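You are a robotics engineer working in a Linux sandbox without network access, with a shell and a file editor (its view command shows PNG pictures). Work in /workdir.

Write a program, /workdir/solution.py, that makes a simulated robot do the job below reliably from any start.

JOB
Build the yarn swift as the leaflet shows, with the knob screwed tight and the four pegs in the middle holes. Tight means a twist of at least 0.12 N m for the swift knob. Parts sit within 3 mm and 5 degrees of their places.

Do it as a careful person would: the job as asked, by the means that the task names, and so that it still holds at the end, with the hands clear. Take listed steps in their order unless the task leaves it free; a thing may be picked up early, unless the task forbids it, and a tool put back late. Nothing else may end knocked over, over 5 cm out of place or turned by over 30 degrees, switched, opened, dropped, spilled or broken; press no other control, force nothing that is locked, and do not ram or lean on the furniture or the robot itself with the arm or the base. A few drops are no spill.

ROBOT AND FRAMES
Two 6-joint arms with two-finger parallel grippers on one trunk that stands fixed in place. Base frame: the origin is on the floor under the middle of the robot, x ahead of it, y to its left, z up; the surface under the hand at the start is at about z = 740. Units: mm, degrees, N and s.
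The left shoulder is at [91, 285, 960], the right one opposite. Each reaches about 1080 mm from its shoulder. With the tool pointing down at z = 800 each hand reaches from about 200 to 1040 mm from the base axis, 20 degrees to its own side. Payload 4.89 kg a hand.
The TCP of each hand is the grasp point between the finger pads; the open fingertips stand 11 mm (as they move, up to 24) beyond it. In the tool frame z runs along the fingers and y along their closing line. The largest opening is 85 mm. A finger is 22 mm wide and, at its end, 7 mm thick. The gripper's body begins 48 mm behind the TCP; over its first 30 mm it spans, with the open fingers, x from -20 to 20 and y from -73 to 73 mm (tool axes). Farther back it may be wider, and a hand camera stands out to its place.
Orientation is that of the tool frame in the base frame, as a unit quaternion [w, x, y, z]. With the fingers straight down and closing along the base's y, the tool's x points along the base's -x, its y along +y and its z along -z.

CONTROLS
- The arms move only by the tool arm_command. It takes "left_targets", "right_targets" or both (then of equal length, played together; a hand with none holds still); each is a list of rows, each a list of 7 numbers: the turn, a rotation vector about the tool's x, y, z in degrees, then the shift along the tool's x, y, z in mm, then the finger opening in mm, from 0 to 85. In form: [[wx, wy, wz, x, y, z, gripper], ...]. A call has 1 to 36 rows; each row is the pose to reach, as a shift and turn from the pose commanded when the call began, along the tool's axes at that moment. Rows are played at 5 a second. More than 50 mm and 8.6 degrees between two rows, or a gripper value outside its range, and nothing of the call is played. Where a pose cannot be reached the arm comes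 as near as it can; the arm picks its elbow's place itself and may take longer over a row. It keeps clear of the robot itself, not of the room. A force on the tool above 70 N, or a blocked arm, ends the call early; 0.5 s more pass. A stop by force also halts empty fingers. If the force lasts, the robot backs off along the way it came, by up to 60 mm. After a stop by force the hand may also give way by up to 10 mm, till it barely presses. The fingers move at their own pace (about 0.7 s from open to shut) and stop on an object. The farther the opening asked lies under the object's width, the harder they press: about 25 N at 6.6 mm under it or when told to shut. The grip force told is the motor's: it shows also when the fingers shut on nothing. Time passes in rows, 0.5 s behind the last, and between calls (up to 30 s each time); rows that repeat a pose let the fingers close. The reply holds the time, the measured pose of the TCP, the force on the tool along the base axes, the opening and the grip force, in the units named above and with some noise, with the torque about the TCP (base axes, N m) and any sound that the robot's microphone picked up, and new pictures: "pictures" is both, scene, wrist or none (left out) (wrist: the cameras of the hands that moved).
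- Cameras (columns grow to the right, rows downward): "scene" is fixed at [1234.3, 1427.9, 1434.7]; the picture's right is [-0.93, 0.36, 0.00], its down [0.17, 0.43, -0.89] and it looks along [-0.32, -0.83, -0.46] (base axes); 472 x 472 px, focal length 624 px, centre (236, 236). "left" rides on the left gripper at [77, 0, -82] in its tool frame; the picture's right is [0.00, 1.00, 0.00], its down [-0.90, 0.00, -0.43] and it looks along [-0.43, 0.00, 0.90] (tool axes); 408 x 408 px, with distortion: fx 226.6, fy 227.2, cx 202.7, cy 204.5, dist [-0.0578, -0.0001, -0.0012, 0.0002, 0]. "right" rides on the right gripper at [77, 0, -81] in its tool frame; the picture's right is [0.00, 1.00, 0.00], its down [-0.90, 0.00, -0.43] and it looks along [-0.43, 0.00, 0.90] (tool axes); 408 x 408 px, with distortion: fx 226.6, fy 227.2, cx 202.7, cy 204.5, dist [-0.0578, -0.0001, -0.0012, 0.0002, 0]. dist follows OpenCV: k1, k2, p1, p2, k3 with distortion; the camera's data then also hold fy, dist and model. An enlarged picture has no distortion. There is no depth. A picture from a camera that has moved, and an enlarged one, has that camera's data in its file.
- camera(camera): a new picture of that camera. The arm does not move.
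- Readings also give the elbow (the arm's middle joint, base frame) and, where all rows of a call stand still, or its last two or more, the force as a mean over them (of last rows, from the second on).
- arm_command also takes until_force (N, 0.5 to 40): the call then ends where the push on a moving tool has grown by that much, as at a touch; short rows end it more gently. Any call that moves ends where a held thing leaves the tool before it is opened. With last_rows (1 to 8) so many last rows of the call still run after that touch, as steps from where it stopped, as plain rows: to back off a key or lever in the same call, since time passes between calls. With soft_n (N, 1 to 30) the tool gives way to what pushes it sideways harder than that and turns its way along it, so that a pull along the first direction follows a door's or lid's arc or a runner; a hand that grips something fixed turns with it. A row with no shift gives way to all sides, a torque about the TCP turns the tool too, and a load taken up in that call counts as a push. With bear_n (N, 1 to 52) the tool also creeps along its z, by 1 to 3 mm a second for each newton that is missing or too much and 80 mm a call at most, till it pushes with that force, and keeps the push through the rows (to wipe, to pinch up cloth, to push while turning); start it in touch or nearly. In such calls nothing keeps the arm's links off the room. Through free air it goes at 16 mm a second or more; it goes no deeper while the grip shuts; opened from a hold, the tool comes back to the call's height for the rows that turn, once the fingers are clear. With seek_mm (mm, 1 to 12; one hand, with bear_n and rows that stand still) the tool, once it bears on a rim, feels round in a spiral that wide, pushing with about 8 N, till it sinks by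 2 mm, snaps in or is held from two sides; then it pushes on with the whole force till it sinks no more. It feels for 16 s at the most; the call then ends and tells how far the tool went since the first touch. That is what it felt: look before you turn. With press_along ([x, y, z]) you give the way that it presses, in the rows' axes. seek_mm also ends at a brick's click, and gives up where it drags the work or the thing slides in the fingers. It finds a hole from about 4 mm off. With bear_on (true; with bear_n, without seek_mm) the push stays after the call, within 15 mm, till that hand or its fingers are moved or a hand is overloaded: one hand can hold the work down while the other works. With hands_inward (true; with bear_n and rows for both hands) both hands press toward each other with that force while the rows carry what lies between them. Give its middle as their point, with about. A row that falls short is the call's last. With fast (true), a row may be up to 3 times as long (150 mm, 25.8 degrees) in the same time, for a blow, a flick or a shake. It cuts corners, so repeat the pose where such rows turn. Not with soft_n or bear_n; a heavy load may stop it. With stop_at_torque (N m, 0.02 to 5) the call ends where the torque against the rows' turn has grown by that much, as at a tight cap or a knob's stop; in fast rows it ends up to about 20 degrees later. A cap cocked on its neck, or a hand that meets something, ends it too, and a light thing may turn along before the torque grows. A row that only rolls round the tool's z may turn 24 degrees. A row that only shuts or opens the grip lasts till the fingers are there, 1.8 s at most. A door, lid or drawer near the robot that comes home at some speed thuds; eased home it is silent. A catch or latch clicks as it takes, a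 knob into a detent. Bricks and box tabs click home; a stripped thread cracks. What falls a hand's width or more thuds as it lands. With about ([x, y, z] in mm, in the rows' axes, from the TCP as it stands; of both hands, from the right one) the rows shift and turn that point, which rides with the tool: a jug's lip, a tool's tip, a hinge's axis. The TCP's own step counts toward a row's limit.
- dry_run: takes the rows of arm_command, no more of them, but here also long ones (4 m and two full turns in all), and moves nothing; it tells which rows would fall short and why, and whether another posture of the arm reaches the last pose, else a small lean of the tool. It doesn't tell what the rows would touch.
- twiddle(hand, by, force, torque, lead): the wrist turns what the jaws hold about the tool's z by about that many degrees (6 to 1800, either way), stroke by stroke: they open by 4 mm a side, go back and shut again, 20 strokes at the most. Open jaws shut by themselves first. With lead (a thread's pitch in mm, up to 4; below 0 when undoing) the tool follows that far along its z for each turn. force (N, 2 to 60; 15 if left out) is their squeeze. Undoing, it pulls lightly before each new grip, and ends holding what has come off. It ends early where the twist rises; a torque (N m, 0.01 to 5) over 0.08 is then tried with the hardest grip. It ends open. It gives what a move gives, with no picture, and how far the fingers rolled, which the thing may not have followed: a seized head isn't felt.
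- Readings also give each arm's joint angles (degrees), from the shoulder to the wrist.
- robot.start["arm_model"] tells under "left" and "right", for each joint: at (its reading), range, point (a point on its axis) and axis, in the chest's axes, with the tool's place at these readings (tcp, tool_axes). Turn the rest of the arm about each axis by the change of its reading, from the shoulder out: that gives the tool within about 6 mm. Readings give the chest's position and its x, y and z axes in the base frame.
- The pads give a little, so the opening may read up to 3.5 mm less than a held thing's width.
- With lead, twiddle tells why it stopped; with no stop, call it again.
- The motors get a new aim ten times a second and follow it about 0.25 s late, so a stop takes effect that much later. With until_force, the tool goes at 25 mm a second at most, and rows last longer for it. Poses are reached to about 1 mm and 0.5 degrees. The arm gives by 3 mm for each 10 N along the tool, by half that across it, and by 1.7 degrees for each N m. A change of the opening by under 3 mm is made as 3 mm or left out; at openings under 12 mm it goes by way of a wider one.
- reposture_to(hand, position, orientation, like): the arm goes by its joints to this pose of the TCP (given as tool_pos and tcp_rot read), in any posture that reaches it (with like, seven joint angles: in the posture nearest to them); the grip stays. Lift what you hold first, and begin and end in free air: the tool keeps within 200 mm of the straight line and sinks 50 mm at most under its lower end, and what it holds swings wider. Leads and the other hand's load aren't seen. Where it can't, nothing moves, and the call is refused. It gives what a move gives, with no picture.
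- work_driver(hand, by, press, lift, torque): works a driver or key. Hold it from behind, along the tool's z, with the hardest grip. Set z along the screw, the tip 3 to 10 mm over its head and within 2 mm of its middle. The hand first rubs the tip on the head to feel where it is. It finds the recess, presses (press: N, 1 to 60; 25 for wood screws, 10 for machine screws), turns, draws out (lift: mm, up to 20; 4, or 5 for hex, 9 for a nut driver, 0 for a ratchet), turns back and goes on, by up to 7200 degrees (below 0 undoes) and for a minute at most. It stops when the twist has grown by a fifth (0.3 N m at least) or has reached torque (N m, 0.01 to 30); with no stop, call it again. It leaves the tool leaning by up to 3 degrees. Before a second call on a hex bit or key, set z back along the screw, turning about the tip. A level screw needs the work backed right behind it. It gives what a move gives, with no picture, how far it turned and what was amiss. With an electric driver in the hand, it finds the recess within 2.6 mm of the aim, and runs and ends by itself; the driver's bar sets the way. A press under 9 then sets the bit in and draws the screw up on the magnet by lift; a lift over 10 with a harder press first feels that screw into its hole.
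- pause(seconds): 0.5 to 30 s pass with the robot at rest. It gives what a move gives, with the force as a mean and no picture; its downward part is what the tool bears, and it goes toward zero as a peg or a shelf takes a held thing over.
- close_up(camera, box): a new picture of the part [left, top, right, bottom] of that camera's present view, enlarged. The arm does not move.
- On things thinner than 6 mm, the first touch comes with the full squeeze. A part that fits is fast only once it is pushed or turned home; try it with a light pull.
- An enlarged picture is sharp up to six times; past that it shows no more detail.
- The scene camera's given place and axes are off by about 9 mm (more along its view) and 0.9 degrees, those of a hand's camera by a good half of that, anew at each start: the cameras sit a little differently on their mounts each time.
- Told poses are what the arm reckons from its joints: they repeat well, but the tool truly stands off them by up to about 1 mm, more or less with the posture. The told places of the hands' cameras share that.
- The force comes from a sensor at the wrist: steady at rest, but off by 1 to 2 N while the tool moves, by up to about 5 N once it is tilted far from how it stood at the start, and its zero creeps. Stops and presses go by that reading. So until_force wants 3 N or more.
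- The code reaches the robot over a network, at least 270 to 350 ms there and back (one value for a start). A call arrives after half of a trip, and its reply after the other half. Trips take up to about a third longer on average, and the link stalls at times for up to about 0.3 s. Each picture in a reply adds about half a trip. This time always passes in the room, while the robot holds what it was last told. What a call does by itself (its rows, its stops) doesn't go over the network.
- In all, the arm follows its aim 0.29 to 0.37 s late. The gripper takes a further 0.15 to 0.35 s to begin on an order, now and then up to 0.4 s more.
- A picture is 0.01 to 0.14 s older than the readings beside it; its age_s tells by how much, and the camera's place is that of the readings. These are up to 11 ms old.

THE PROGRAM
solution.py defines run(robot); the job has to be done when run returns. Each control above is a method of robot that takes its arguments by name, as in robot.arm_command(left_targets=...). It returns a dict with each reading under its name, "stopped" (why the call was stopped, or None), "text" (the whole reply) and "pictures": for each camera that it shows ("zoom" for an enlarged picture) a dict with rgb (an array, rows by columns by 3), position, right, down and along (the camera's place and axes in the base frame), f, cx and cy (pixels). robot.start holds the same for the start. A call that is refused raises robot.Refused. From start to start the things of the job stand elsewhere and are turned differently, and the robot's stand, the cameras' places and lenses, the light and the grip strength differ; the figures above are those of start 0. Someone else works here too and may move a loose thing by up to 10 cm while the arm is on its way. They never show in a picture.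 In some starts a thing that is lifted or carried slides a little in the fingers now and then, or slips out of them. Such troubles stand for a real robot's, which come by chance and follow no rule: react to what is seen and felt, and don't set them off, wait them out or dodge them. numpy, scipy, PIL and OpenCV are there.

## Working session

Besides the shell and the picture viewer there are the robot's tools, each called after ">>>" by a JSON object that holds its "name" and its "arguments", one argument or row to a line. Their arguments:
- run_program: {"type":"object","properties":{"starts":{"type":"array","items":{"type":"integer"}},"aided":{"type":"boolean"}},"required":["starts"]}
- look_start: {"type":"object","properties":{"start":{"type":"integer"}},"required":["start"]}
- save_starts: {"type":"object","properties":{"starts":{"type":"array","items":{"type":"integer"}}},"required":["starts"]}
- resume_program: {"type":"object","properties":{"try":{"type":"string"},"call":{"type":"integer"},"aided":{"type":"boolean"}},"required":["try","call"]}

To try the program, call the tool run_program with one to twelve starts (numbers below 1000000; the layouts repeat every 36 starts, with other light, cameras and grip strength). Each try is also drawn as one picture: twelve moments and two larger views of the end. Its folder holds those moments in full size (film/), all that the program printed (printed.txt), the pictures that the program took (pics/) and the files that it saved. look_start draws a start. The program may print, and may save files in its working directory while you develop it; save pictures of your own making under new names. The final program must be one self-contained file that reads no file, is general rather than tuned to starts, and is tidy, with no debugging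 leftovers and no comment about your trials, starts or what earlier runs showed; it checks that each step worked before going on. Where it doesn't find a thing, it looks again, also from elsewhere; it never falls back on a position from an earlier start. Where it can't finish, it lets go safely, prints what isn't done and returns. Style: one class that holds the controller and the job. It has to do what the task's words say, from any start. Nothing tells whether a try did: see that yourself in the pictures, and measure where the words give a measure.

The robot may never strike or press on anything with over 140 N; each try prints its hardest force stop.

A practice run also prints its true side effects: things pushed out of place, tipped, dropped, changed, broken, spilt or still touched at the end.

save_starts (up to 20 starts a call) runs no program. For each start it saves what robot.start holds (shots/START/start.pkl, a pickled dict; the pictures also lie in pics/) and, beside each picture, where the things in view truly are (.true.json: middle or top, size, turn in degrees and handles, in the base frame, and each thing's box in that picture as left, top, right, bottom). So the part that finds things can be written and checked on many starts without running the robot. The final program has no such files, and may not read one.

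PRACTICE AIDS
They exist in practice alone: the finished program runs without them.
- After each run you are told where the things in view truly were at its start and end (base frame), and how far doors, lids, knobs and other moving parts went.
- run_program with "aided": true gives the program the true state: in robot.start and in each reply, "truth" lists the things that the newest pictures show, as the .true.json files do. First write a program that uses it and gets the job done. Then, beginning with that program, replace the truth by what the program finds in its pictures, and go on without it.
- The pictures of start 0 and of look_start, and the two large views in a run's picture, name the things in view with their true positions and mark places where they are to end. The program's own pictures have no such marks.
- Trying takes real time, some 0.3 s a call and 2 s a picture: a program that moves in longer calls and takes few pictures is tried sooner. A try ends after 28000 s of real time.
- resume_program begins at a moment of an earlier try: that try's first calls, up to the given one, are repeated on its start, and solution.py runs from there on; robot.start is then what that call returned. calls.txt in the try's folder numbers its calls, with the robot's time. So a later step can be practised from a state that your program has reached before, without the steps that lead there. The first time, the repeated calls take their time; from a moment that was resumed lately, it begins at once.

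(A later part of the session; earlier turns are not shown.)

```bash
        self.loose[thing.kind] = thing
E
cat > src/d_job.py <<'E'

    # ------------------------------------------------------------------ looking about

    def look_down(self, point, height=330, side=1):
        """A picture from straight over a point, or from as near to that as the arm gets."""
        point = np.r_[point[:2], self.table + height]
        inward = self.heading(self.bearing(self.shoulder - point))
        for pull in range(0, 900, 15):
            for twist in (135, 150):
                attitude = np.array([self.pan(point) + side * twist, 0, 25])
                eye = point + pull * inward + 0.2 * height * self.heading(attitude[0])
                p = eye - self.axes(attitude) @ [77, 0, -82]
                attitude = self.posture(p, attitude, 5)
                if attitude is not None:
                    self.travel(p, attitude)
                    if not self.held:
                        self.set_fingers(85)
                    return self.look()
        raise RuntimeError('the arm cannot get over the table')

    def sweep(self):
        """Places from which the camera covers the table in front of the left arm."""
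        rows = ((470, -25), (690, -8), (900, 8), (830, -28), (620, -48), (600, 22), (900, 28))
        return [self.shoulder + far * self.heading(way) for far, way in rows]

    def overviews(self, last=None, height=330):
        """Pictures over the place where a thing was last seen, then round it, then of the whole table."""
        if last is not None:
            yield self.look_down(last.p, height)
            yield self.look_down(last.p, height + 70, -1)
            for way in (0, 120, 240):
                yield self.look_down(last.p + 140 * self.heading(self.pan(last.p) + way + 60), 400)
        for point in self.sweep():
            yield self.look_down(point, 400)

    def take_stock(self, pic):
        """Notes the small parts that a picture shows. Returns the pegs among them."""
        for kind in ('bush', 'collar', 'knob'):
            if kind not in self.built:
                for disc in self.spot_discs(pic, kind)[:1]:
                    if disc.match > 0.75:
                        self.loose[kind] = self.on_support(pic, disc, 15)
        found = [peg for peg in self.spot_pegs(pic) if not self.base or np.linalg.norm((peg.p - self.base.p)[:2]) > 90]
        found = [peg for peg in found if all(np.linalg.norm((peg.p - other.p)[:2]) > 45 for other in self.seated.values())]
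        missed = [peg for peg in self.pegs if all(np.linalg.norm(peg.p - other.p) > 25 for other in found)]
        self.pegs = found + (missed if len(found) < 4 - len(self.seated) else [])
        return found

    def on_support(self, pic, thing, within):
        """The thing moved along its line of sight onto the nearest thing that it can lie on."""
        height = self.SIZE[thing.kind][2] * UP
        z = min((self.table + s for s in self.SUPPORTS), key=lambda z: abs(z - thing.p[2]))
        if abs(z - thing.p[2]) > within:
            return thing
        return self.thing(thing.kind, self.at_height(pic, thing.p + height, z + height[2]) - height, thing.R)

    def find_base(self):
        for pic in self.overviews(self.base):
            base = self.spot_base(pic)
            if base:
                self.base = base
                return pic
        raise RuntimeError('the base is nowhere to be seen')

    def find_swift(self):
        """Finds the base again, with the arms that are on it. Returns the picture."""
        if 'lower arm' not in self.built:
            return self.find_base()
        for pic in self.overviews(self.base, 290):
            arms = [arm for arm in self.spot_arms(pic, self.table + 46) if arm.p[2] > self.table + 38]
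            if arms:
                self.note_arms(arms)
                return pic
        raise RuntimeError('the swift is nowhere to be seen')

    def note_arms(self, arms):
        """Takes new sightings of the arms on the spindle, and moves all else on the swift with them."""
        shift = np.mean([arm.p for arm in arms], 0) - self.base.p
        shift[2], turn = 0, 0
        for kind in (kind for kind in self.ARMS if kind in self.built):
            old = self.built[kind]
            turns = [(self.bearing(old.R.T @ arm.R[:, 0]) + 90) % 180 - 90 for arm in arms]
            least = min(turns, key=abs)
            if abs(least) < 45 or 'upper arm' not in self.built:
                turn = least
            elif not turn:
                turn = least - 90 * np.sign(least)
            old.R = self.turned(turn) @ old.R
        for thing in (self.base, *self.built.values()):
            thing.p = thing.p + shift
        for hole, peg in self.seated.items():
            peg.p = self.hole(*hole) + self.SHOULDER * UP

    def hole(self, kind, side):
        """The mouth of an arm's middle hole."""
        arm = self.built[kind]
        return arm.p + arm.R @ [135 * side, 0, 18]

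    def note_leaflet(self, pic):
        """Marks the leaflet, which leans back from its foot, as something to keep clear of."""
        ground = self.ground(pic)
        paper = ground.pale & (np.linalg.norm(ground.grid - self.base.p, axis=2) > 100)
        paper = ndimage.binary_opening(ndimage.binary_fill_holes(ndimage.binary_closing(paper, iterations=3)), iterations=5)
        for thing in self.pegs + list(self.loose.values()):
            labels = ndimage.label(paper)[0]
            near = np.linalg.norm((ground.grid - thing.p)[..., :2], axis=2) < 30
            paper &= ~np.isin(labels, labels[near])
        rise = np.minimum(1.5 * 3 * ndimage.distance_transform_edt(~ground.bare), 260)
        self.leaflet = (ground.grid + rise[..., None] * UP)[::4, ::4][paper[::4, ::4]]

    # ------------------------------------------------------------------ step 1: bearings

    def get_bearings(self):
        """Clears the right hand away, finds the parts, and sights the camera in on the base."""
        self.park_right_hand()
        self.mount = np.zeros(6)
        survey = []
        for point in self.sweep():
            survey.append(self.look_down(point, 400))
            self.base = self.spot_base(survey[-1]) or self.base
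            self.take_stock(survey[-1])
            if self.base and len(survey) >= 3:
                break
        if not self.base:
            raise RuntimeError('the base is nowhere to be seen')
        self.sight_in()
        for pic in survey:
            self.take_stock(pic)
            for arm in self.spot_arms(pic, self.table + 9):
                self.loose.setdefault('lower arm', self.thing('lower arm', arm.p, arm.R))
        self.note_leaflet(self.look_down(self.base.p, 400))

    def park_right_hand(self):
        w, x, y, z = self.reading['right_tcp_rot']
        goal = self.shoulder * [1, -1, 1] + [320, 0, 120]
        shift = Rotation.from_quat([x, y, z, w]).inv().apply(goal - self.reading['right_tool_pos'])
        count = int(np.linalg.norm(shift) / 40) + 1
        if count > 1:
            rows = [[0, 0, 0, *map(float, shift * k / count), 85] for k in range(1, count + 1)]
            self.reading = self.robot.arm_command(right_targets=rows)

    def sight_in(self):
        """Works out how the camera sits on its mount from five views of base and spindle."""
        views, points = [], self.obstacles()
        pan = self.pan(self.base.p)
        for back, height, yaw, lean in ((0, 130, 150, 30), (25, 200, 80, 0), (0, 120, 0, 0),
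                                        (45, 160, -70, 0), (60, 190, 20, -20)):
            offers = [(more + abs(turn), self.base.p + (height + more) * UP - (back + more) * self.heading(pan),
                       (pan + yaw + turn, 0, lean)) for more in (0, 20, 40, 60) for turn in (0, -20, 20)]
            choice = self.best_pose(offers, 85, points, 0)
            if choice:
                self.travel(*choice)
                pic = self.look()
                views += [(pic, 'base'), (self.enlarge(pic, self.base.p + 76 * UP, 24), 'spindle')]
        base = self.fit(views[::2], self.base, (20, 20, 3, 0, 0, 0), 35, calibrate=True)
        self.mount = base.mount
        base = self.fit(views, base, (5, 5, 3, 0, 0, 0), 2.5, calibrate=True)
        if len(views) < 8 or base.match < 0.55 or abs(base.p[2] - self.table) > 12:
            raise RuntimeError('the views of the base do not agree')
        self.mount, self.table, self.base = base.mount, base.p[2], self.thing('base', base.p)

    # ------------------------------------------------------------------ fetching parts

    def fetch_disc(self, kind):
        """Finds the bush, collar or knob and picks it up."""
        _, width, height = self.SIZE[kind]
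        disc, first = self.find_disc(kind)
        offers = []
        for yaw, lean in itertools.product(range(0, 360, 10), (0, 15, 30)):
            along = self.axes((yaw, 0, lean))[:, 2]
            sink = 1.5 + max(height - 16, 0) + 11 * np.sin(np.radians(lean))
            p = disc.p + sink * UP - self.fingertip(width) * along + 0.35 * height * along * [1, 1, 0]
            offers.append((2 * lean, p, (yaw, 0, lean)))
        choice = self.best_pose(offers, width + 16, self.obstacles(disc), 45)
        if not choice:
            raise RuntimeError(f'the hand cannot get at the {kind}')
        p, attitude = choice
        self.set_fingers(width + 16)
        self.travel(p + 45 * UP, attitude)
        close = self.enlarge(self.look(), disc.p + height * UP, width / 2 + 12)
        near = self.fit([(close, kind)], disc, (5, 5, 3, 0, 0, 0), 10)
        if near.match < 0.7:
            raise RuntimeError(f'the {kind} is no longer where it was')
        both = self.fit([(first, kind), (close, kind)], near, (5, 5, 5, 0, 0, 0), 2)
        near = self.on_support(close, both if both.match > 0.6 else near, 3)
        near = self.fit([(close, kind)], near, (2, 2, 0, 0, 0, 0), 2)
        self.take(near, p + near.p - disc.p, attitude)
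        self.lift(35, pace=15, rest=0)

    def find_disc(self, kind):
        _, width, height = self.SIZE[kind]
        for pic in self.overviews(self.loose.get(kind)):
            for disc in self.spot_discs(pic, kind):
                close = self.enlarge(pic, disc.p + height * UP, width)
                disc = self.fit([(close, kind)], disc, (5, 5, 10, 0, 0, 0), 4)
                if disc.match > 0.78 and -12 < disc.p[2] - self.table < 85:
                    self.take_stock(pic)
                    self.loose[kind] = self.on_support(close, disc, 6)
                    return self.loose[kind], close
        raise RuntimeError(f'the {kind} is nowhere to be seen')

    def find_arm(self, kind):
        """Notes the loose arms. Returns the one asked for, and the picture that showed it."""
        for pic in self.overviews(self.loose.get(kind), 380):
            seen = {}
            for arm in self.spot_arms(pic, self.table + 9):
                if arm.p[2] < self.table + 38:
                    arm.kind = self.notch_side(pic, arm)
                    seen[arm.kind] = self.on_support(pic, arm, 4.5)
            self.loose.update((name, arm) for name, arm in seen.items() if name not in self.built)
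            if kind in seen:
                return seen[kind], pic
        raise RuntimeError(f'the {kind} is nowhere to be seen')

    def arm_hold(self, arm, side, offset, roll, lean):
        """The pose of the hand on an arm, offset from its middle, the fingers pointing to that."""
        way = side * arm.R[:, 0]
        attitude = np.array([self.bearing(way) + 180, roll, lean])
        R = self.axes(attitude)
        sink = -(self.corners([(-11, 11), (-30, 30), [self.fingertip(32)]]) @ R[2]).min()
        middle = arm.p + 9 * UP - offset * way
        return middle + R[:, 2] * (sink - 7.5) / R[2, 2], attitude

    def best_arm_hold(self, arm, offsets, rolls, points, headroom):
        offers = [(offset / 8 + abs(roll) + abs(lean - 30), *self.arm_hold(arm, side, offset, roll, lean),
                   (side, offset, roll, lean))
                  for side, offset, roll, lean in itertools.product((1, -1), offsets, rolls, (30, 35))]
        return self.best_pose(offers, 46, points, headroom)

    def take_arm(self, arm, hold):
        p, attitude, manner = hold
        self.set_fingers(46)
        self.travel(p + 45 * UP, attitude)
        near = self.fit([(self.look(), arm.kind)], arm, (5, 5, 0.2, 0, 0, 2), 10)
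        if near.pieces < 3:
            raise RuntimeError(f'the {arm.kind} is no longer where it was')
        p, exact = self.arm_hold(near, *manner)
        self.take(near, p, attitude + (exact - attitude + 180) % 360 - 180)

    def fetch_arm(self, kind):
        """Picks an arm up beside its notch, having brought it nearer first if that is out of reach."""
        for _ in range(4):
            arm, pic = self.find_arm(kind)
            hold = self.best_arm_hold(arm, [34], [0], self.obstacles(arm), 45)
            if hold:
                self.take_arm(arm, hold)
                self.lift(40, pace=12, rest=0)
                return
            place = self.nearer_place(arm, self.ground(pic))
            other = self.loose.get(self.ARMS[kind == 'lower arm'])
            if other and self.arm_distance(place, other) < 25:
                self.shift_arm(other, self.free_place(other, place))
            else:
                self.shift_arm(arm, place)
        raise RuntimeError(f'the {kind} cannot be brought into reach')

    def arm_distance(self, arm, other):
        edges = other.p + self.corners([np.linspace(-190, 190, 39), (-16, 16), [9]]) @ other.R.T
        return self.box_distance((edges - arm.p) @ arm.R, ((-190, 190), (-16, 16), (-99, 99)))

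    def shifted(self, arm, across, along):
        """The arm moved toward the robot, across its length and along it."""
        toward = np.sign(arm.R.T @ (self.shoulder - arm.p))
        return self.thing(arm.kind, arm.p + arm.R @ ([along, across, 0] * toward), arm.R)

    def nearer_place(self, arm, ground):
        """The nearest place on the same surface where the arm can be taken by its middle."""
        on_board = arm.p[2] > self.table + 4
        surface = ground.grid[ground.covered if on_board else ground.bare]
        for across, along in sorted(itertools.product(range(0, 161, 10), range(0, 101, 10)), key=np.linalg.norm):
            place = self.shifted(arm, across, along)
            if not any(self.posture(*self.arm_hold(place, side, 34, 0, 30), spare=22) is not None for side in (1, -1)):
                continue
            under = abs((surface - place.p) @ place.R)
            if not across or ((under[:, 0] < 60) & (under[:, 1] < 20)).sum() > 0.85 * 120 * 40 / 9:
                return place
        raise RuntimeError(f'the {arm.kind} cannot be brought into reach')

    def free_place(self, arm, wanted):
        """Bare table where an arm can wait, in reach and out of the way of the place wanted."""
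        ground = self.ground(self.look_down((arm.p + self.base.p) / 2, 420))
        covered, bare = ground.grid[ground.covered], ground.grid[ground.bare]
        best = None
        for across, along, turn in itertools.product(range(50, 241, 8), range(-60, 81, 20), (-12, -6, 0, 6, 12)):
            place = self.shifted(arm, across, along)
            place.p[2], place.R = self.table, self.turned(turn) @ arm.R
            if not any(self.posture(*self.arm_hold(place, side, 34, 0, 30), spare=22) is not None for side in (1, -1)):
                continue
            local = (covered - place.p) @ place.R
            room = min(self.box_distance(local, ((-190, 190), (-16, 16), (-9, 9))),
                       self.box_distance(local, ((-95, 95), (-34, 34), (-9, 9))), self.arm_distance(place, wanted) - 25)
            from_base = abs(place.R[:, 1] @ (self.base.p - place.p))
            worth = 5 * min(room, 14) + 0.3 * min(from_base, 200) - 0.05 * abs(along) - 0.3 * abs(turn)
            if room > 2 and (best is None or worth > best[0]):
                under = abs((bare - place.p) @ place.R)
                if ((under[:, 0] < 80) & (under[:, 1] < 16)).sum() > 0.85 * 160 * 32 / 9:
                    best = worth, place
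        if not best:
            raise RuntimeError(f'there is no room to lay the {arm.kind} aside')
        return best[1]

    def shift_arm(self, arm, place):
        """Carries an arm to a place; one that can only be held by its end is slid there."""
        points = self.obstacles(arm)
        hold = self.best_arm_hold(arm, (34, 55, 75), (0, -4, 4, -8, 8), points, 45)
        if hold:
            self.take_arm(arm, hold)
            self.lift(30, pace=12, rest=0)
            self.put_down(place.p, [hold[1][0] + self.bearing(arm.R.T @ place.R[:, 0])])
            return
        hold = self.best_arm_hold(arm, (75, 110, 150), range(-24, 25, 4), points, 45)
        if not hold:
            raise RuntimeError(f'the {arm.kind} is out of reach')
        self.take_arm(arm, hold)
        self.move(self.pose()[0] + (place.p - arm.p) * [1, 1, 0] + 0.5 * UP, pace=5, until_force=12)
        arm = self.release()
        self.loose[arm.kind] = self.thing(arm.kind, np.r_[arm.p[:2], place.p[2]], self.turned(self.bearing(arm.R[:, 0])))

    # ------------------------------------------------------------------ steps 2 to 6: the spindle

    def check_load(self, pic):
        """Measures how the load lies in the fingers now, for it may have slid."""
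        load = self.in_hand()
        _, width, height = self.SIZE[load.kind]
        if load.kind in self.ARMS:
            seen = self.fit([(pic, load.kind)], load, (5, 0.5, 3, 0, 3, 0.3), 10, held=True)
            sure = seen.pieces >= 2
        else:
            views = [(self.enlarge(pic, load.p + height * UP, width / 2 + 10), load.kind)]
            seen = self.fit(views, load, (1, 0.5, 1, 0, 0, 0), 8, held=True)
            if seen.match < 0.7:
                tilted = self.fit(views, seen, (4, 0.5, 4, 1, 8, 0), 8, held=True)
                seen = tilted if tilted.match > seen.match + 0.1 else seen
            sure = seen.match > 0.5
        if sure:
            self.note_in_hand(seen)

    def check_spindle(self, pic):
        """Measures the spindle's place from close by. False if the swift is not where it was."""
        if 'lower arm' in self.built:
            arms = [self.fit([(pic, 'arm')], self.built[kind], (5, 5, 0.3, 0, 0, 3), 12)
                    for kind in self.ARMS if kind in self.built]
            arm = max(arms, key=lambda arm: arm.pieces)
            if arm.pieces < 3:
                return False
            self.note_arms([arm])
        else:
            base = self.fit([(pic, 'base')], self.base, (5, 5, 0, 0, 0, 0), 12)
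            if base.match < 0.5:
                return False
            self.base.p = base.p
        close = self.enlarge(pic, self.base.p + 76 * UP, 15)
        tip = self.fit([(close, 'spindle')], self.base, (1, 1, 0, 0, 0, 0), 2)
        if tip.match > 0.7:
            self.base.p = tip.p
        return True

    def line_up(self, yaws):
        """Brings the load to just over the spindle's tip; yaws() gives the ways the hand may face."""
        aside = [0, 30, 0] if self.held.kind in self.ARMS else [-25, 0, 0]
        hover = 45 if self.held.kind in self.ARMS else 28
        for _ in range(3):
            tip = self.base.p + self.SPINDLE * UP
            offers = [(cost, *self.carrying(tip - 15 * UP, yaw)) for cost, yaw in yaws()]
            choice = self.best_pose(offers, self.gap(), self.obstacles(self.base), hover + 15)
            if not choice:
                raise RuntimeError('the hand cannot get over the spindle')
            p, attitude = choice
            self.travel(p + (hover + 15) * UP + self.axes(attitude) @ aside, attitude)
            pic = self.look()
            self.check_load(pic)
            if self.check_spindle(pic):
                yaw = attitude[0]
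                if self.held.kind == 'upper arm':
                    yaw = self.attitude()[0] + self.bearing(self.in_hand().R.T @ self.built['lower arm'].R[:, 0]) % 180 - 90
                p, attitude = self.carrying(self.base.p + (self.SPINDLE + 3) * UP, yaw)
                self.move(p + 12 * UP, attitude, pace=20, rest=0)
                self.settle(p, attitude)
                return
            self.find_swift()
        raise RuntimeError('the spindle cannot be made out')

    def slide_on(self):
        """Lowers the load down the spindle, feeling for the bore if it lands on the tip, and lets go."""
        kind = self.held.kind
        seat = self.table + self.SEAT[kind]
        on_tip = self.table + self.SPINDLE - (9 if kind == 'upper arm' else 0)
        self.lift(seat - 3 - self.in_hand().p[2], pace=2.5, until_force=4)
        if self.in_hand().p[2] > on_tip - 4:
            down = [float(x) for x in -self.pose()[1][2]]
            self.command(np.zeros((8, 6)), bear_n=5, seek_mm=3, press_along=down)
        if self.in_hand().p[2] > seat + 2:
            self.lift(seat - 3 - self.in_hand().p[2], pace=2.5, until_force=7)
        if self.in_hand().p[2] > seat + 4:
            raise RuntimeError(f'the {kind} does not go down the spindle')
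        thing = self.release()
        self.base.p = np.r_[thing.p[:2], self.table]

    def height_on_spindle(self, kind):
        """From over the spindle: how far the bush, collar or knob stands off its seat; None if unseen."""
        _, width, height = self.SIZE[kind]
        seat = self.thing(kind, self.base.p + self.SEAT[kind] * UP)
        close = self.enlarge(self.look(), seat.p + height * UP, width / 2 + 12)
        seen = self.fit([(close, kind)], seat, (0.1, 0.1, 8, 0, 0, 0), 8)
        return seen.p[2] - seat.p[2] if seen.match > 0.5 else None

    def along_arms(self):
        """The ways the hand can face so that its camera sees holes on both sides."""
        if 'upper arm' not in self.built:
            return [(0, yaw) for yaw in range(0, 360, 15)]
        return [(0, self.bearing(self.built['upper arm'].R[:, 0]) + yaw) for yaw in range(0, 360, 90)]

    def go_over_spindle(self, height):
        offers = [(0, self.base.p + height * UP, (yaw, 0, 0)) for _, yaw in self.along_arms()]
        choice = self.best_pose(offers, 60, self.obstacles(), 0)
        if not choice:
            raise RuntimeError('the hand cannot get over the spindle')
        self.travel(*choice)
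        if not self.check_spindle(self.look()):
            raise RuntimeError('the spindle cannot be made out')

    def fit_disc(self, kind, again):
        """Steps 2 and 5: the bush or the collar goes on the spindle."""
        off = None
        if again and not self.held:
            self.find_swift()
            self.go_over_spindle(140)
            off = self.height_on_spindle(kind)
        if off is None or abs(off) > 2.5:
            if not self.held:
                self.fetch_disc(kind)
            self.line_up(self.along_arms)
            self.slide_on()
            off = self.height_on_spindle(kind)
        if off is None or abs(off) > 2.5:
            self.loose[kind] = self.thing(kind, self.base.p)
            raise RuntimeError(f'the {kind} is not on its seat')
        self.loose.pop(kind, None)
        self.built[kind] = self.thing(kind, self.base.p + self.SEAT[kind] * UP)

    def arm_ways(self):
        """The ways the hand may face with an arm. The first arm leaves room for the cross and its mate."""
        if 'lower arm' in self.built:
            return [(0, self.bearing(self.built['lower arm'].R[:, 1]) + yaw) for yaw in (0, 180)]
        others, ways = self.obstacles(self.base), []
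        others = others[np.linalg.norm((others - self.base.p)[:, :2], axis=1) > 30]
        mate = self.loose.get('upper arm')
        for yaw in range(0, 360, 5):
            arm = self.thing('lower arm', self.base.p + self.SEAT['lower arm'] * UP, self.turned(yaw))
            local = (others - arm.p) @ arm.R
            room = min(self.box_distance(local, ((-190, 190), (-16, 16), (0, 130))),
                       self.box_distance(local, ((-16, 16), (-190, 190), (0, 130))))
            beside = self.arm_distance(arm, mate) if mate else 99
            ways.append((max(27 - room, 0) + max(15 - room, 0) + 0.5 * max(60 - beside, 0) + 2 * max(20 - beside, 0), yaw))
        return ways

    def arm_is_on(self, kind):
        """Looks whether the arm lies on its seat, and notes it if so."""
        pic = self.look_down(self.base.p, 290)
        seat = self.table + self.SEAT[kind]
        arms = [arm for arm in self.spot_arms(pic, seat) if abs(arm.p[2] - seat) < 4]
        if kind == 'upper arm':
            if len(arms) != 2 or np.linalg.norm(arms[0].p - arms[1].p) > 4 or abs(arms[0].R[:, 0] @ arms[1].R[:, 0]) > 0.06:
                return False
            self.note_arms(arms)
            arm = min(arms, key=lambda arm: abs(arm.R[:, 0] @ self.built['lower arm'].R[:, 0]))
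        else:
            if len(arms) != 1:
                return False
            arm = arms[0]
            self.base.p = np.r_[arm.p[:2], self.table]
            self.built['bush'].p = self.base.p + self.SEAT['bush'] * UP
        self.loose.pop(kind, None)
        self.built[kind] = self.thing(kind, np.r_[self.base.p[:2], seat], arm.R)
        return True

    def fit_arm(self, kind, again):
        """Steps 3 and 4: the arm with its notch up, then the other one crosswise into it."""
        if again and not self.held:
            self.find_swift()
            if self.arm_is_on(kind):
                return
        if not self.held:
            self.fetch_arm(kind)
        self.line_up(self.arm_ways)
        self.slide_on()
        if not self.arm_is_on(kind):
            raise RuntimeError(f'the {kind} is not on its seat')

    def start_knob(self):
        """Turns the knob on to its thread without letting go, and tries it with a light pull."""
        pan = self.pan(self.base.p)
        self.line_up(lambda: [way for way in self.along_arms() if 58 < (way[1] - pan) % 360 < 160])
        self.lift(-12, pace=1, until_force=4)
        self.command([[0, 0, 15 * k, 0, 0, 0] for k in range(1, 15)], bear_n=4)
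        if not self.lift(6, pace=0.7, until_force=3):
            raise RuntimeError('the knob has not caught its thread')

    def screw_knob(self, again):
        """Step 6: the knob is started on the thread and turned till it is tight."""
        off = None
        if again and not self.held:
            self.find_swift()
            self.go_over_spindle(160)
            off = self.height_on_spindle('knob')
        if off is not None and off < 8:
            self.set_fingers(48)
            attitude = self.attitude() * [1, 0, 0]
            p = self.base.p + (self.SEAT['knob'] + off + 7.5 + self.fingertip(32)) * UP
            self.take(self.thing('knob', self.base.p + (self.SEAT['knob'] + off) * UP), p, attitude)
        else:
            if not self.held:
                self.fetch_disc('knob')
            self.start_knob()
        self.held, tight = None, False
        for _ in range(5):
            self.reading = self.robot.twiddle(hand='left', by=1800, lead=self.PITCH, torque=self.TIGHT)
            self.opening = self.gap()
            if self.reading['stopped']:
                tight = 'torque asked' in self.reading['stopped']
                break
        self.lift(45, pace=20)
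        off = self.height_on_spindle('knob')
        if not tight or off is None or off > 2.5:
            self.loose['knob'] = self.thing('knob', self.base.p)
            raise RuntimeError('the knob is not screwed tight')
        self.loose.pop('knob', None)
        self.built['knob'] = self.thing('knob', self.base.p + self.SEAT['knob'] * UP)

    # ------------------------------------------------------------------ step 7: the pegs

    def peg_lean(self, hole):
        """The least lean, camera underneath, with which the hand can stand a peg in this hole."""
        ball, points = hole + self.SHOULDER * UP, self.obstacles()
        for lean in (0, -8, -16, -24, -30, -36):
            offers = [(0, ball - 6 * self.axes((yaw, 0, lean))[:, 2], (yaw, 0, lean)) for yaw in range(0, 360, 15)]
            choice = self.best_pose(offers, 33, points, 75)
            if choice and self.clearance(*choice, 33, points) > 8:
                return lean
        raise RuntimeError('a peg hole is out of reach')

    def fetch_peg(self, lean):
        """Takes a peg by its ball and draws it out of the board."""
        last = self.thing('peg', np.mean([peg.p for peg in self.pegs], 0)) if self.pegs else self.loose.get('peg')
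        for pic in self.overviews(last, 360):
            pegs = sorted(self.take_stock(pic), key=lambda peg: np.linalg.norm(peg.p - self.base.p))
            if pegs:
                break
        else:
            raise RuntimeError('no peg is to be seen')
        for peg in pegs:
            offers = [(0, peg.p - 6 * self.axes((yaw, 0, lean))[:, 2], (yaw, 0, lean)) for yaw in range(0, 360, 10)]
            choice = self.best_pose(offers, 38, self.obstacles(peg), 60)
            if choice:
                break
        else:
            raise RuntimeError('the hand cannot get at a peg')
        p, attitude = choice
        self.set_fingers(38)
        self.travel(p + 45 * UP, attitude)
        close = self.enlarge(self.look(), peg.p - 35 * UP, 50)
        near = self.fit([(close, 'seated peg')], peg, (5, 5, 0.3, 1, 1, 0), 10)
        if near.match < 0.6:
            self.pegs = [other for other in self.pegs if other is not peg]
            raise RuntimeError('the peg is no longer where it was')
        self.take(near, p + near.p - peg.p, attitude)
        self.pegs = [other for other in self.pegs if other is not peg]
        if self.lift(24, pace=4, until_force=10):
            raise RuntimeError('the peg does not come out of its board')

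    def aim_peg(self, hole):
        """Brings the peg's tip to just over the hole, measuring both in one close-up."""
        for _ in range(3):
            offers = [(0, *self.carrying(self.hole(*hole) + self.SHOULDER * UP, yaw)) for yaw in range(0, 360, 10)]
            choice = self.best_pose(offers, 33, self.obstacles(), 45)
            if not choice:
                raise RuntimeError('the hand cannot get over the peg hole')
            p, attitude = choice
            self.travel(p + 42 * UP, attitude)
            pic, load = self.look(), self.in_hand()
            close = self.enlarge(pic, self.hole(*hole) + 12 * UP, 52)
            peg = self.fit([(pic, 'peg'), (close, 'peg')], load, (2, 0.3, 2, 2, 2, 0), 6, held=True)
            if peg.match > 0.5:
                self.note_in_hand(peg)
            arm = self.built[hole[0]]
            seen = self.fit([(close, 'arm')], arm, (2, 2, 0.3, 0, 0, 3), 12)
            if seen.pieces >= 2:
                mouth = seen.p + seen.R @ [135 * hole[1], 0, 18]
                self.settle(*self.carrying(mouth + (self.TIP + 4) * UP, attitude[0]))
                return mouth
            self.find_swift()
        raise RuntimeError('the peg hole cannot be made out')

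    def peg_stands(self, pic, hole):
        """Looks whether a peg stands fully in the hole, and notes it if so."""
        goal = self.thing('peg', self.hole(*hole) + self.SHOULDER * UP)
        close = self.enlarge(pic, goal.p - 40 * UP, 60)
        peg = self.fit([(close, 'seated peg')], goal, (3, 3, 3, 2, 2, 0), 8)
        foot = peg.p - self.SHOULDER * peg.R[:, 2]
        if peg.match > 0.6 and np.linalg.norm(foot - self.hole(*hole)) < 6 and peg.R[2, 2] > 0.995:
            self.seated[hole] = goal
            return True
        self.seated.pop(hole, None)
        return False

    def fit_peg(self, hole, again):
        """Step 7, for one of the middle holes."""
        if again and not self.held and self.peg_stands(self.find_swift(), hole):
            return
        if not self.held:
            self.fetch_peg(self.peg_lean(self.hole(*hole)))
        mouth = self.aim_peg(hole)
        self.lift(-22, pace=2, until_force=3)
        if self.in_hand().p[2] > mouth[2] + self.SHOULDER + 3:
            raise RuntimeError('the peg does not go into its hole')
        self.release(50)
        if not self.peg_stands(self.look(), hole):
            raise RuntimeError('the peg does not stand in its hole')

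    def next_hole(self):
        """The empty middle hole that lies farthest off, so that no peg stands in the hand's way."""
        empty = [hole for hole in itertools.product(self.ARMS, (1, -1)) if hole not in self.seated]
        return max(empty, key=lambda hole: np.linalg.norm(self.hole(*hole) - self.shoulder))

    # ------------------------------------------------------------------ the job

    def attempt(self, name, step):
        """Runs a step, and again after trouble. True once it has worked."""
        for count in range(self.TRIES):
            try:
                if count:
                    self.draw_back()
                step(count > 0)
                print(f'done: {name}')
                return True
            except (RuntimeError, self.robot.Refused) as trouble:
                print(f'{name}: {trouble}')
        return False

    def draw_back(self):
        """Rises clear of whatever the hand was at."""
        if not self.held and self.gap() < 10:
            self.set_fingers(30)
        height = self.table + (130 if not self.held or self.held.kind != 'peg' else 215) - self.pose()[0][2]
        if height > 0:
            self.lift(height, pace=4, until_force=10)

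    def build(self):
        steps = [('finding the parts', lambda again: self.get_bearings()),
                 ('bush on the spindle', lambda again: self.fit_disc('bush', again)),
                 ('lower arm on the spindle', lambda again: self.fit_arm('lower arm', again)),
                 ('upper arm crosswise', lambda again: self.fit_arm('upper arm', again)),
                 ('collar on the spindle', lambda again: self.fit_disc('collar', again)),
                 ('knob screwed tight', self.screw_knob)]
        steps += [(f'peg {n} in a middle hole', lambda again: self.fit_peg(self.next_hole(), again)) for n in range(1, 5)]
        for index, (name, step) in enumerate(steps):
            if not self.attempt(name, step):
                print('not done:', '; '.join(name for name, _ in steps[index:]))
                break
        else:
            print('The swift is built.')
        self.look_down(self.base.p, 400)
E
cat > src/e_run.py <<'E'


def run(robot):
    SwiftBuilder(robot).build()
E
cat > src/z_dev.py <<'E'

import pickle, traceback, sys, inspect
class Dev(SwiftBuilder):
    def __init__(self, robot):
        super().__init__(robot); self.pics=[]; self.fits=[]; self.out=open('dev.txt','w')
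    def say(self,*a):
        print('%6.1f'%self.reading['time'],*a,file=self.out); self.out.flush()
    def prepared(self,pic):
        p=super().prepared(pic); p['id']=len(self.pics); p['who']=sys._getframe(2).f_code.co_name; p['t']=self.reading['time']; self.pics.append({k:v for k,v in p.items() if k!='smooth'}); return p
    def fit(self,views,thing,spread,slack,**kw):
        r=super().fit(views,thing,spread,slack,**kw); f=sys._getframe(1); who=f.f_code.co_name
        if who=='<listcomp>': who=f.f_back.f_code.co_name
        self.fits.append(dict(who=who,views=[(p['id'],k) for p,k in views],thing=self.thing(thing.kind,thing.p,thing.R),spread=spread,slack=slack,kw=kw,res=self.thing(r.kind,r.p,r.R),match=r.match,mount=self.mount.copy(),table=self.table))
        if not who.startswith('spot_'): self.say('fit#%d'%(len(self.fits)-1),who,[(p['id'],k) for p,k in views][:2],'m%.2f n%d'%(r.match,r.pieces),r.p.round(1),'d',(thing.R.T@(r.p-thing.p)).round(1),Rotation.from_matrix(thing.R.T@r.R).as_rotvec(degrees=True).round(1))
        return r
    def command(self,rows,**o):
        try: return super().command(rows,**o)
        finally:
            r=self.reading; f=sys._getframe(1); names=[]
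            while f and len(names)<4:
                if f.f_code.co_name not in('move','lift','<lambda>'): names.append(f.f_code.co_name)
                f=f.f_back
            extra=[l[:110] for l in r['text'].split('\n') if l and not l.startswith(('left_','right_','time','chest','left joints allow','right joints allow')) and 'as was asked' not in l]
            self.say('cmd','<'.join(names[:3]),r['left_tool_pos'],self.attitude().round(0),'g',r['left_finger_gap'],'F',r['left_force'],o or '','TOUCH' if r['stopped'] else '',('load %s'%self.in_hand().p.round(1)) if self.held else '',extra or '')
    def attempt(self,name,step):
        self.say('=====',name)
        def st(again):
            try: step(again)
            except Exception as e: self.say('!!!!!',repr(e)); raise
        return super().attempt(name,st)
def run(robot):
    b=Dev(robot); import builtins; real=builtins.print
    globals()['print']=lambda *a,**k: None if (not k and str(a[0]).startswith('done')) else real(*a,**k)
    try: b.build()
    except Exception: real(traceback.format_exc()[-900:])
    finally:
        for p in b.pics:
            p['rgb']=cv2.imencode('.png',np.ascontiguousarray(p['rgb']))[1]
        pickle.dump(dict(pics=b.pics,fits=b.fits,mount=b.mount,table=b.table),open('dev.pkl','wb'))
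E
cat > mk.sh <<'E'
#!/bin/bash
cd /workdir; cat src/a_head.py src/b_sight.py src/c_move.py src/d_job.py src/e_run.py > final.py
if [ "$1" = final ]; then cp final.py solution.py; else cat final.py src/z_dev.py > solution.py; fi
python3 -m py_compile solution.py && wc -l final.py
E
chmod +x mk.sh; ./mk.sh
```

```text
/dev/vda        252G  1.9G   80G   3% /
1349 final.py
```

>>> {"name": "run_program", "arguments": {
  "starts": [0]
}}

```text
start 0: the program ran to its end; ended at 239 s after 130 calls; force stops 0; side effects: none; picture: runs/019_start0/film.png
truly, at the start (base frame, mm): swift base middle [832.0, 268.0, 780.0], turned -156.0 degrees; nylon bush middle [548.0, 175.0, 767.0], turned -131.0 degrees; swift arm middle [1105.0, 527.0, 758.0], turned -60.0 degrees; swift arm middle [1047.0, 493.0, 758.0], turned -60.0 degrees; brass collar middle [505.0, 125.0, 764.0], turned -131.0 degrees; swift peg middle [606.0, 135.0, 810.0], turned -131.0 degrees; swift peg middle [610.0, 70.0, 810.0], turned -131.0 degrees; swift peg middle [546.0, 65.0, 810.0], turned -131.0 degrees; swift peg middle [550.0, 1.0, 810.0], turned -131.0 degrees; swift knob middle [466.0, 79.0, 771.0], turned -131.0 degrees; swift peg board middle [550.0, 92.0, 750.0], turned -131.0 degrees
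truly, at the end (base frame, mm): swift base middle [832.0, 268.0, 780.0], turned -156.0 degrees; nylon bush middle [832.0, 268.0, 779.0], turned -136.0 degrees; swift arm middle [1122.0, 534.0, 758.0], turned -66.0 degrees; swift arm middle [969.0, 449.0, 749.0], turned -60.0 degrees; brass collar middle [505.0, 125.0, 764.0], turned -131.0 degrees; swift peg middle [606.0, 135.0, 810.0], turned -131.0 degrees; swift peg middle [610.0, 70.0, 810.0], turned -131.0 degrees; swift peg middle [546.0, 65.0, 810.0], turned -131.0 degrees; swift peg middle [550.0, 1.0, 810.0], turned -131.0 degrees; swift knob middle [466.0, 79.0, 771.0], turned -131.0 degrees; swift peg board middle [550.0, 92.0, 750.0], turned -131.0 degrees
lower arm on the spindle: the fingers missed the lower arm
lower arm on the spindle: the lower arm cannot be brought into reach
lower arm on the spindle: the fingers missed the lower arm
lower arm on the spindle: the lower arm cannot be brought into reach
lower arm on the spindle: the lower arm cannot be brought into reach
not done: lower arm on the spindle; upper arm crosswise; collar on the spindle; knob screwed tight; peg 1 in a middle hole; peg 2 in a middle hole; peg 3 in a middle hole; peg 4 in a middle hole
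```

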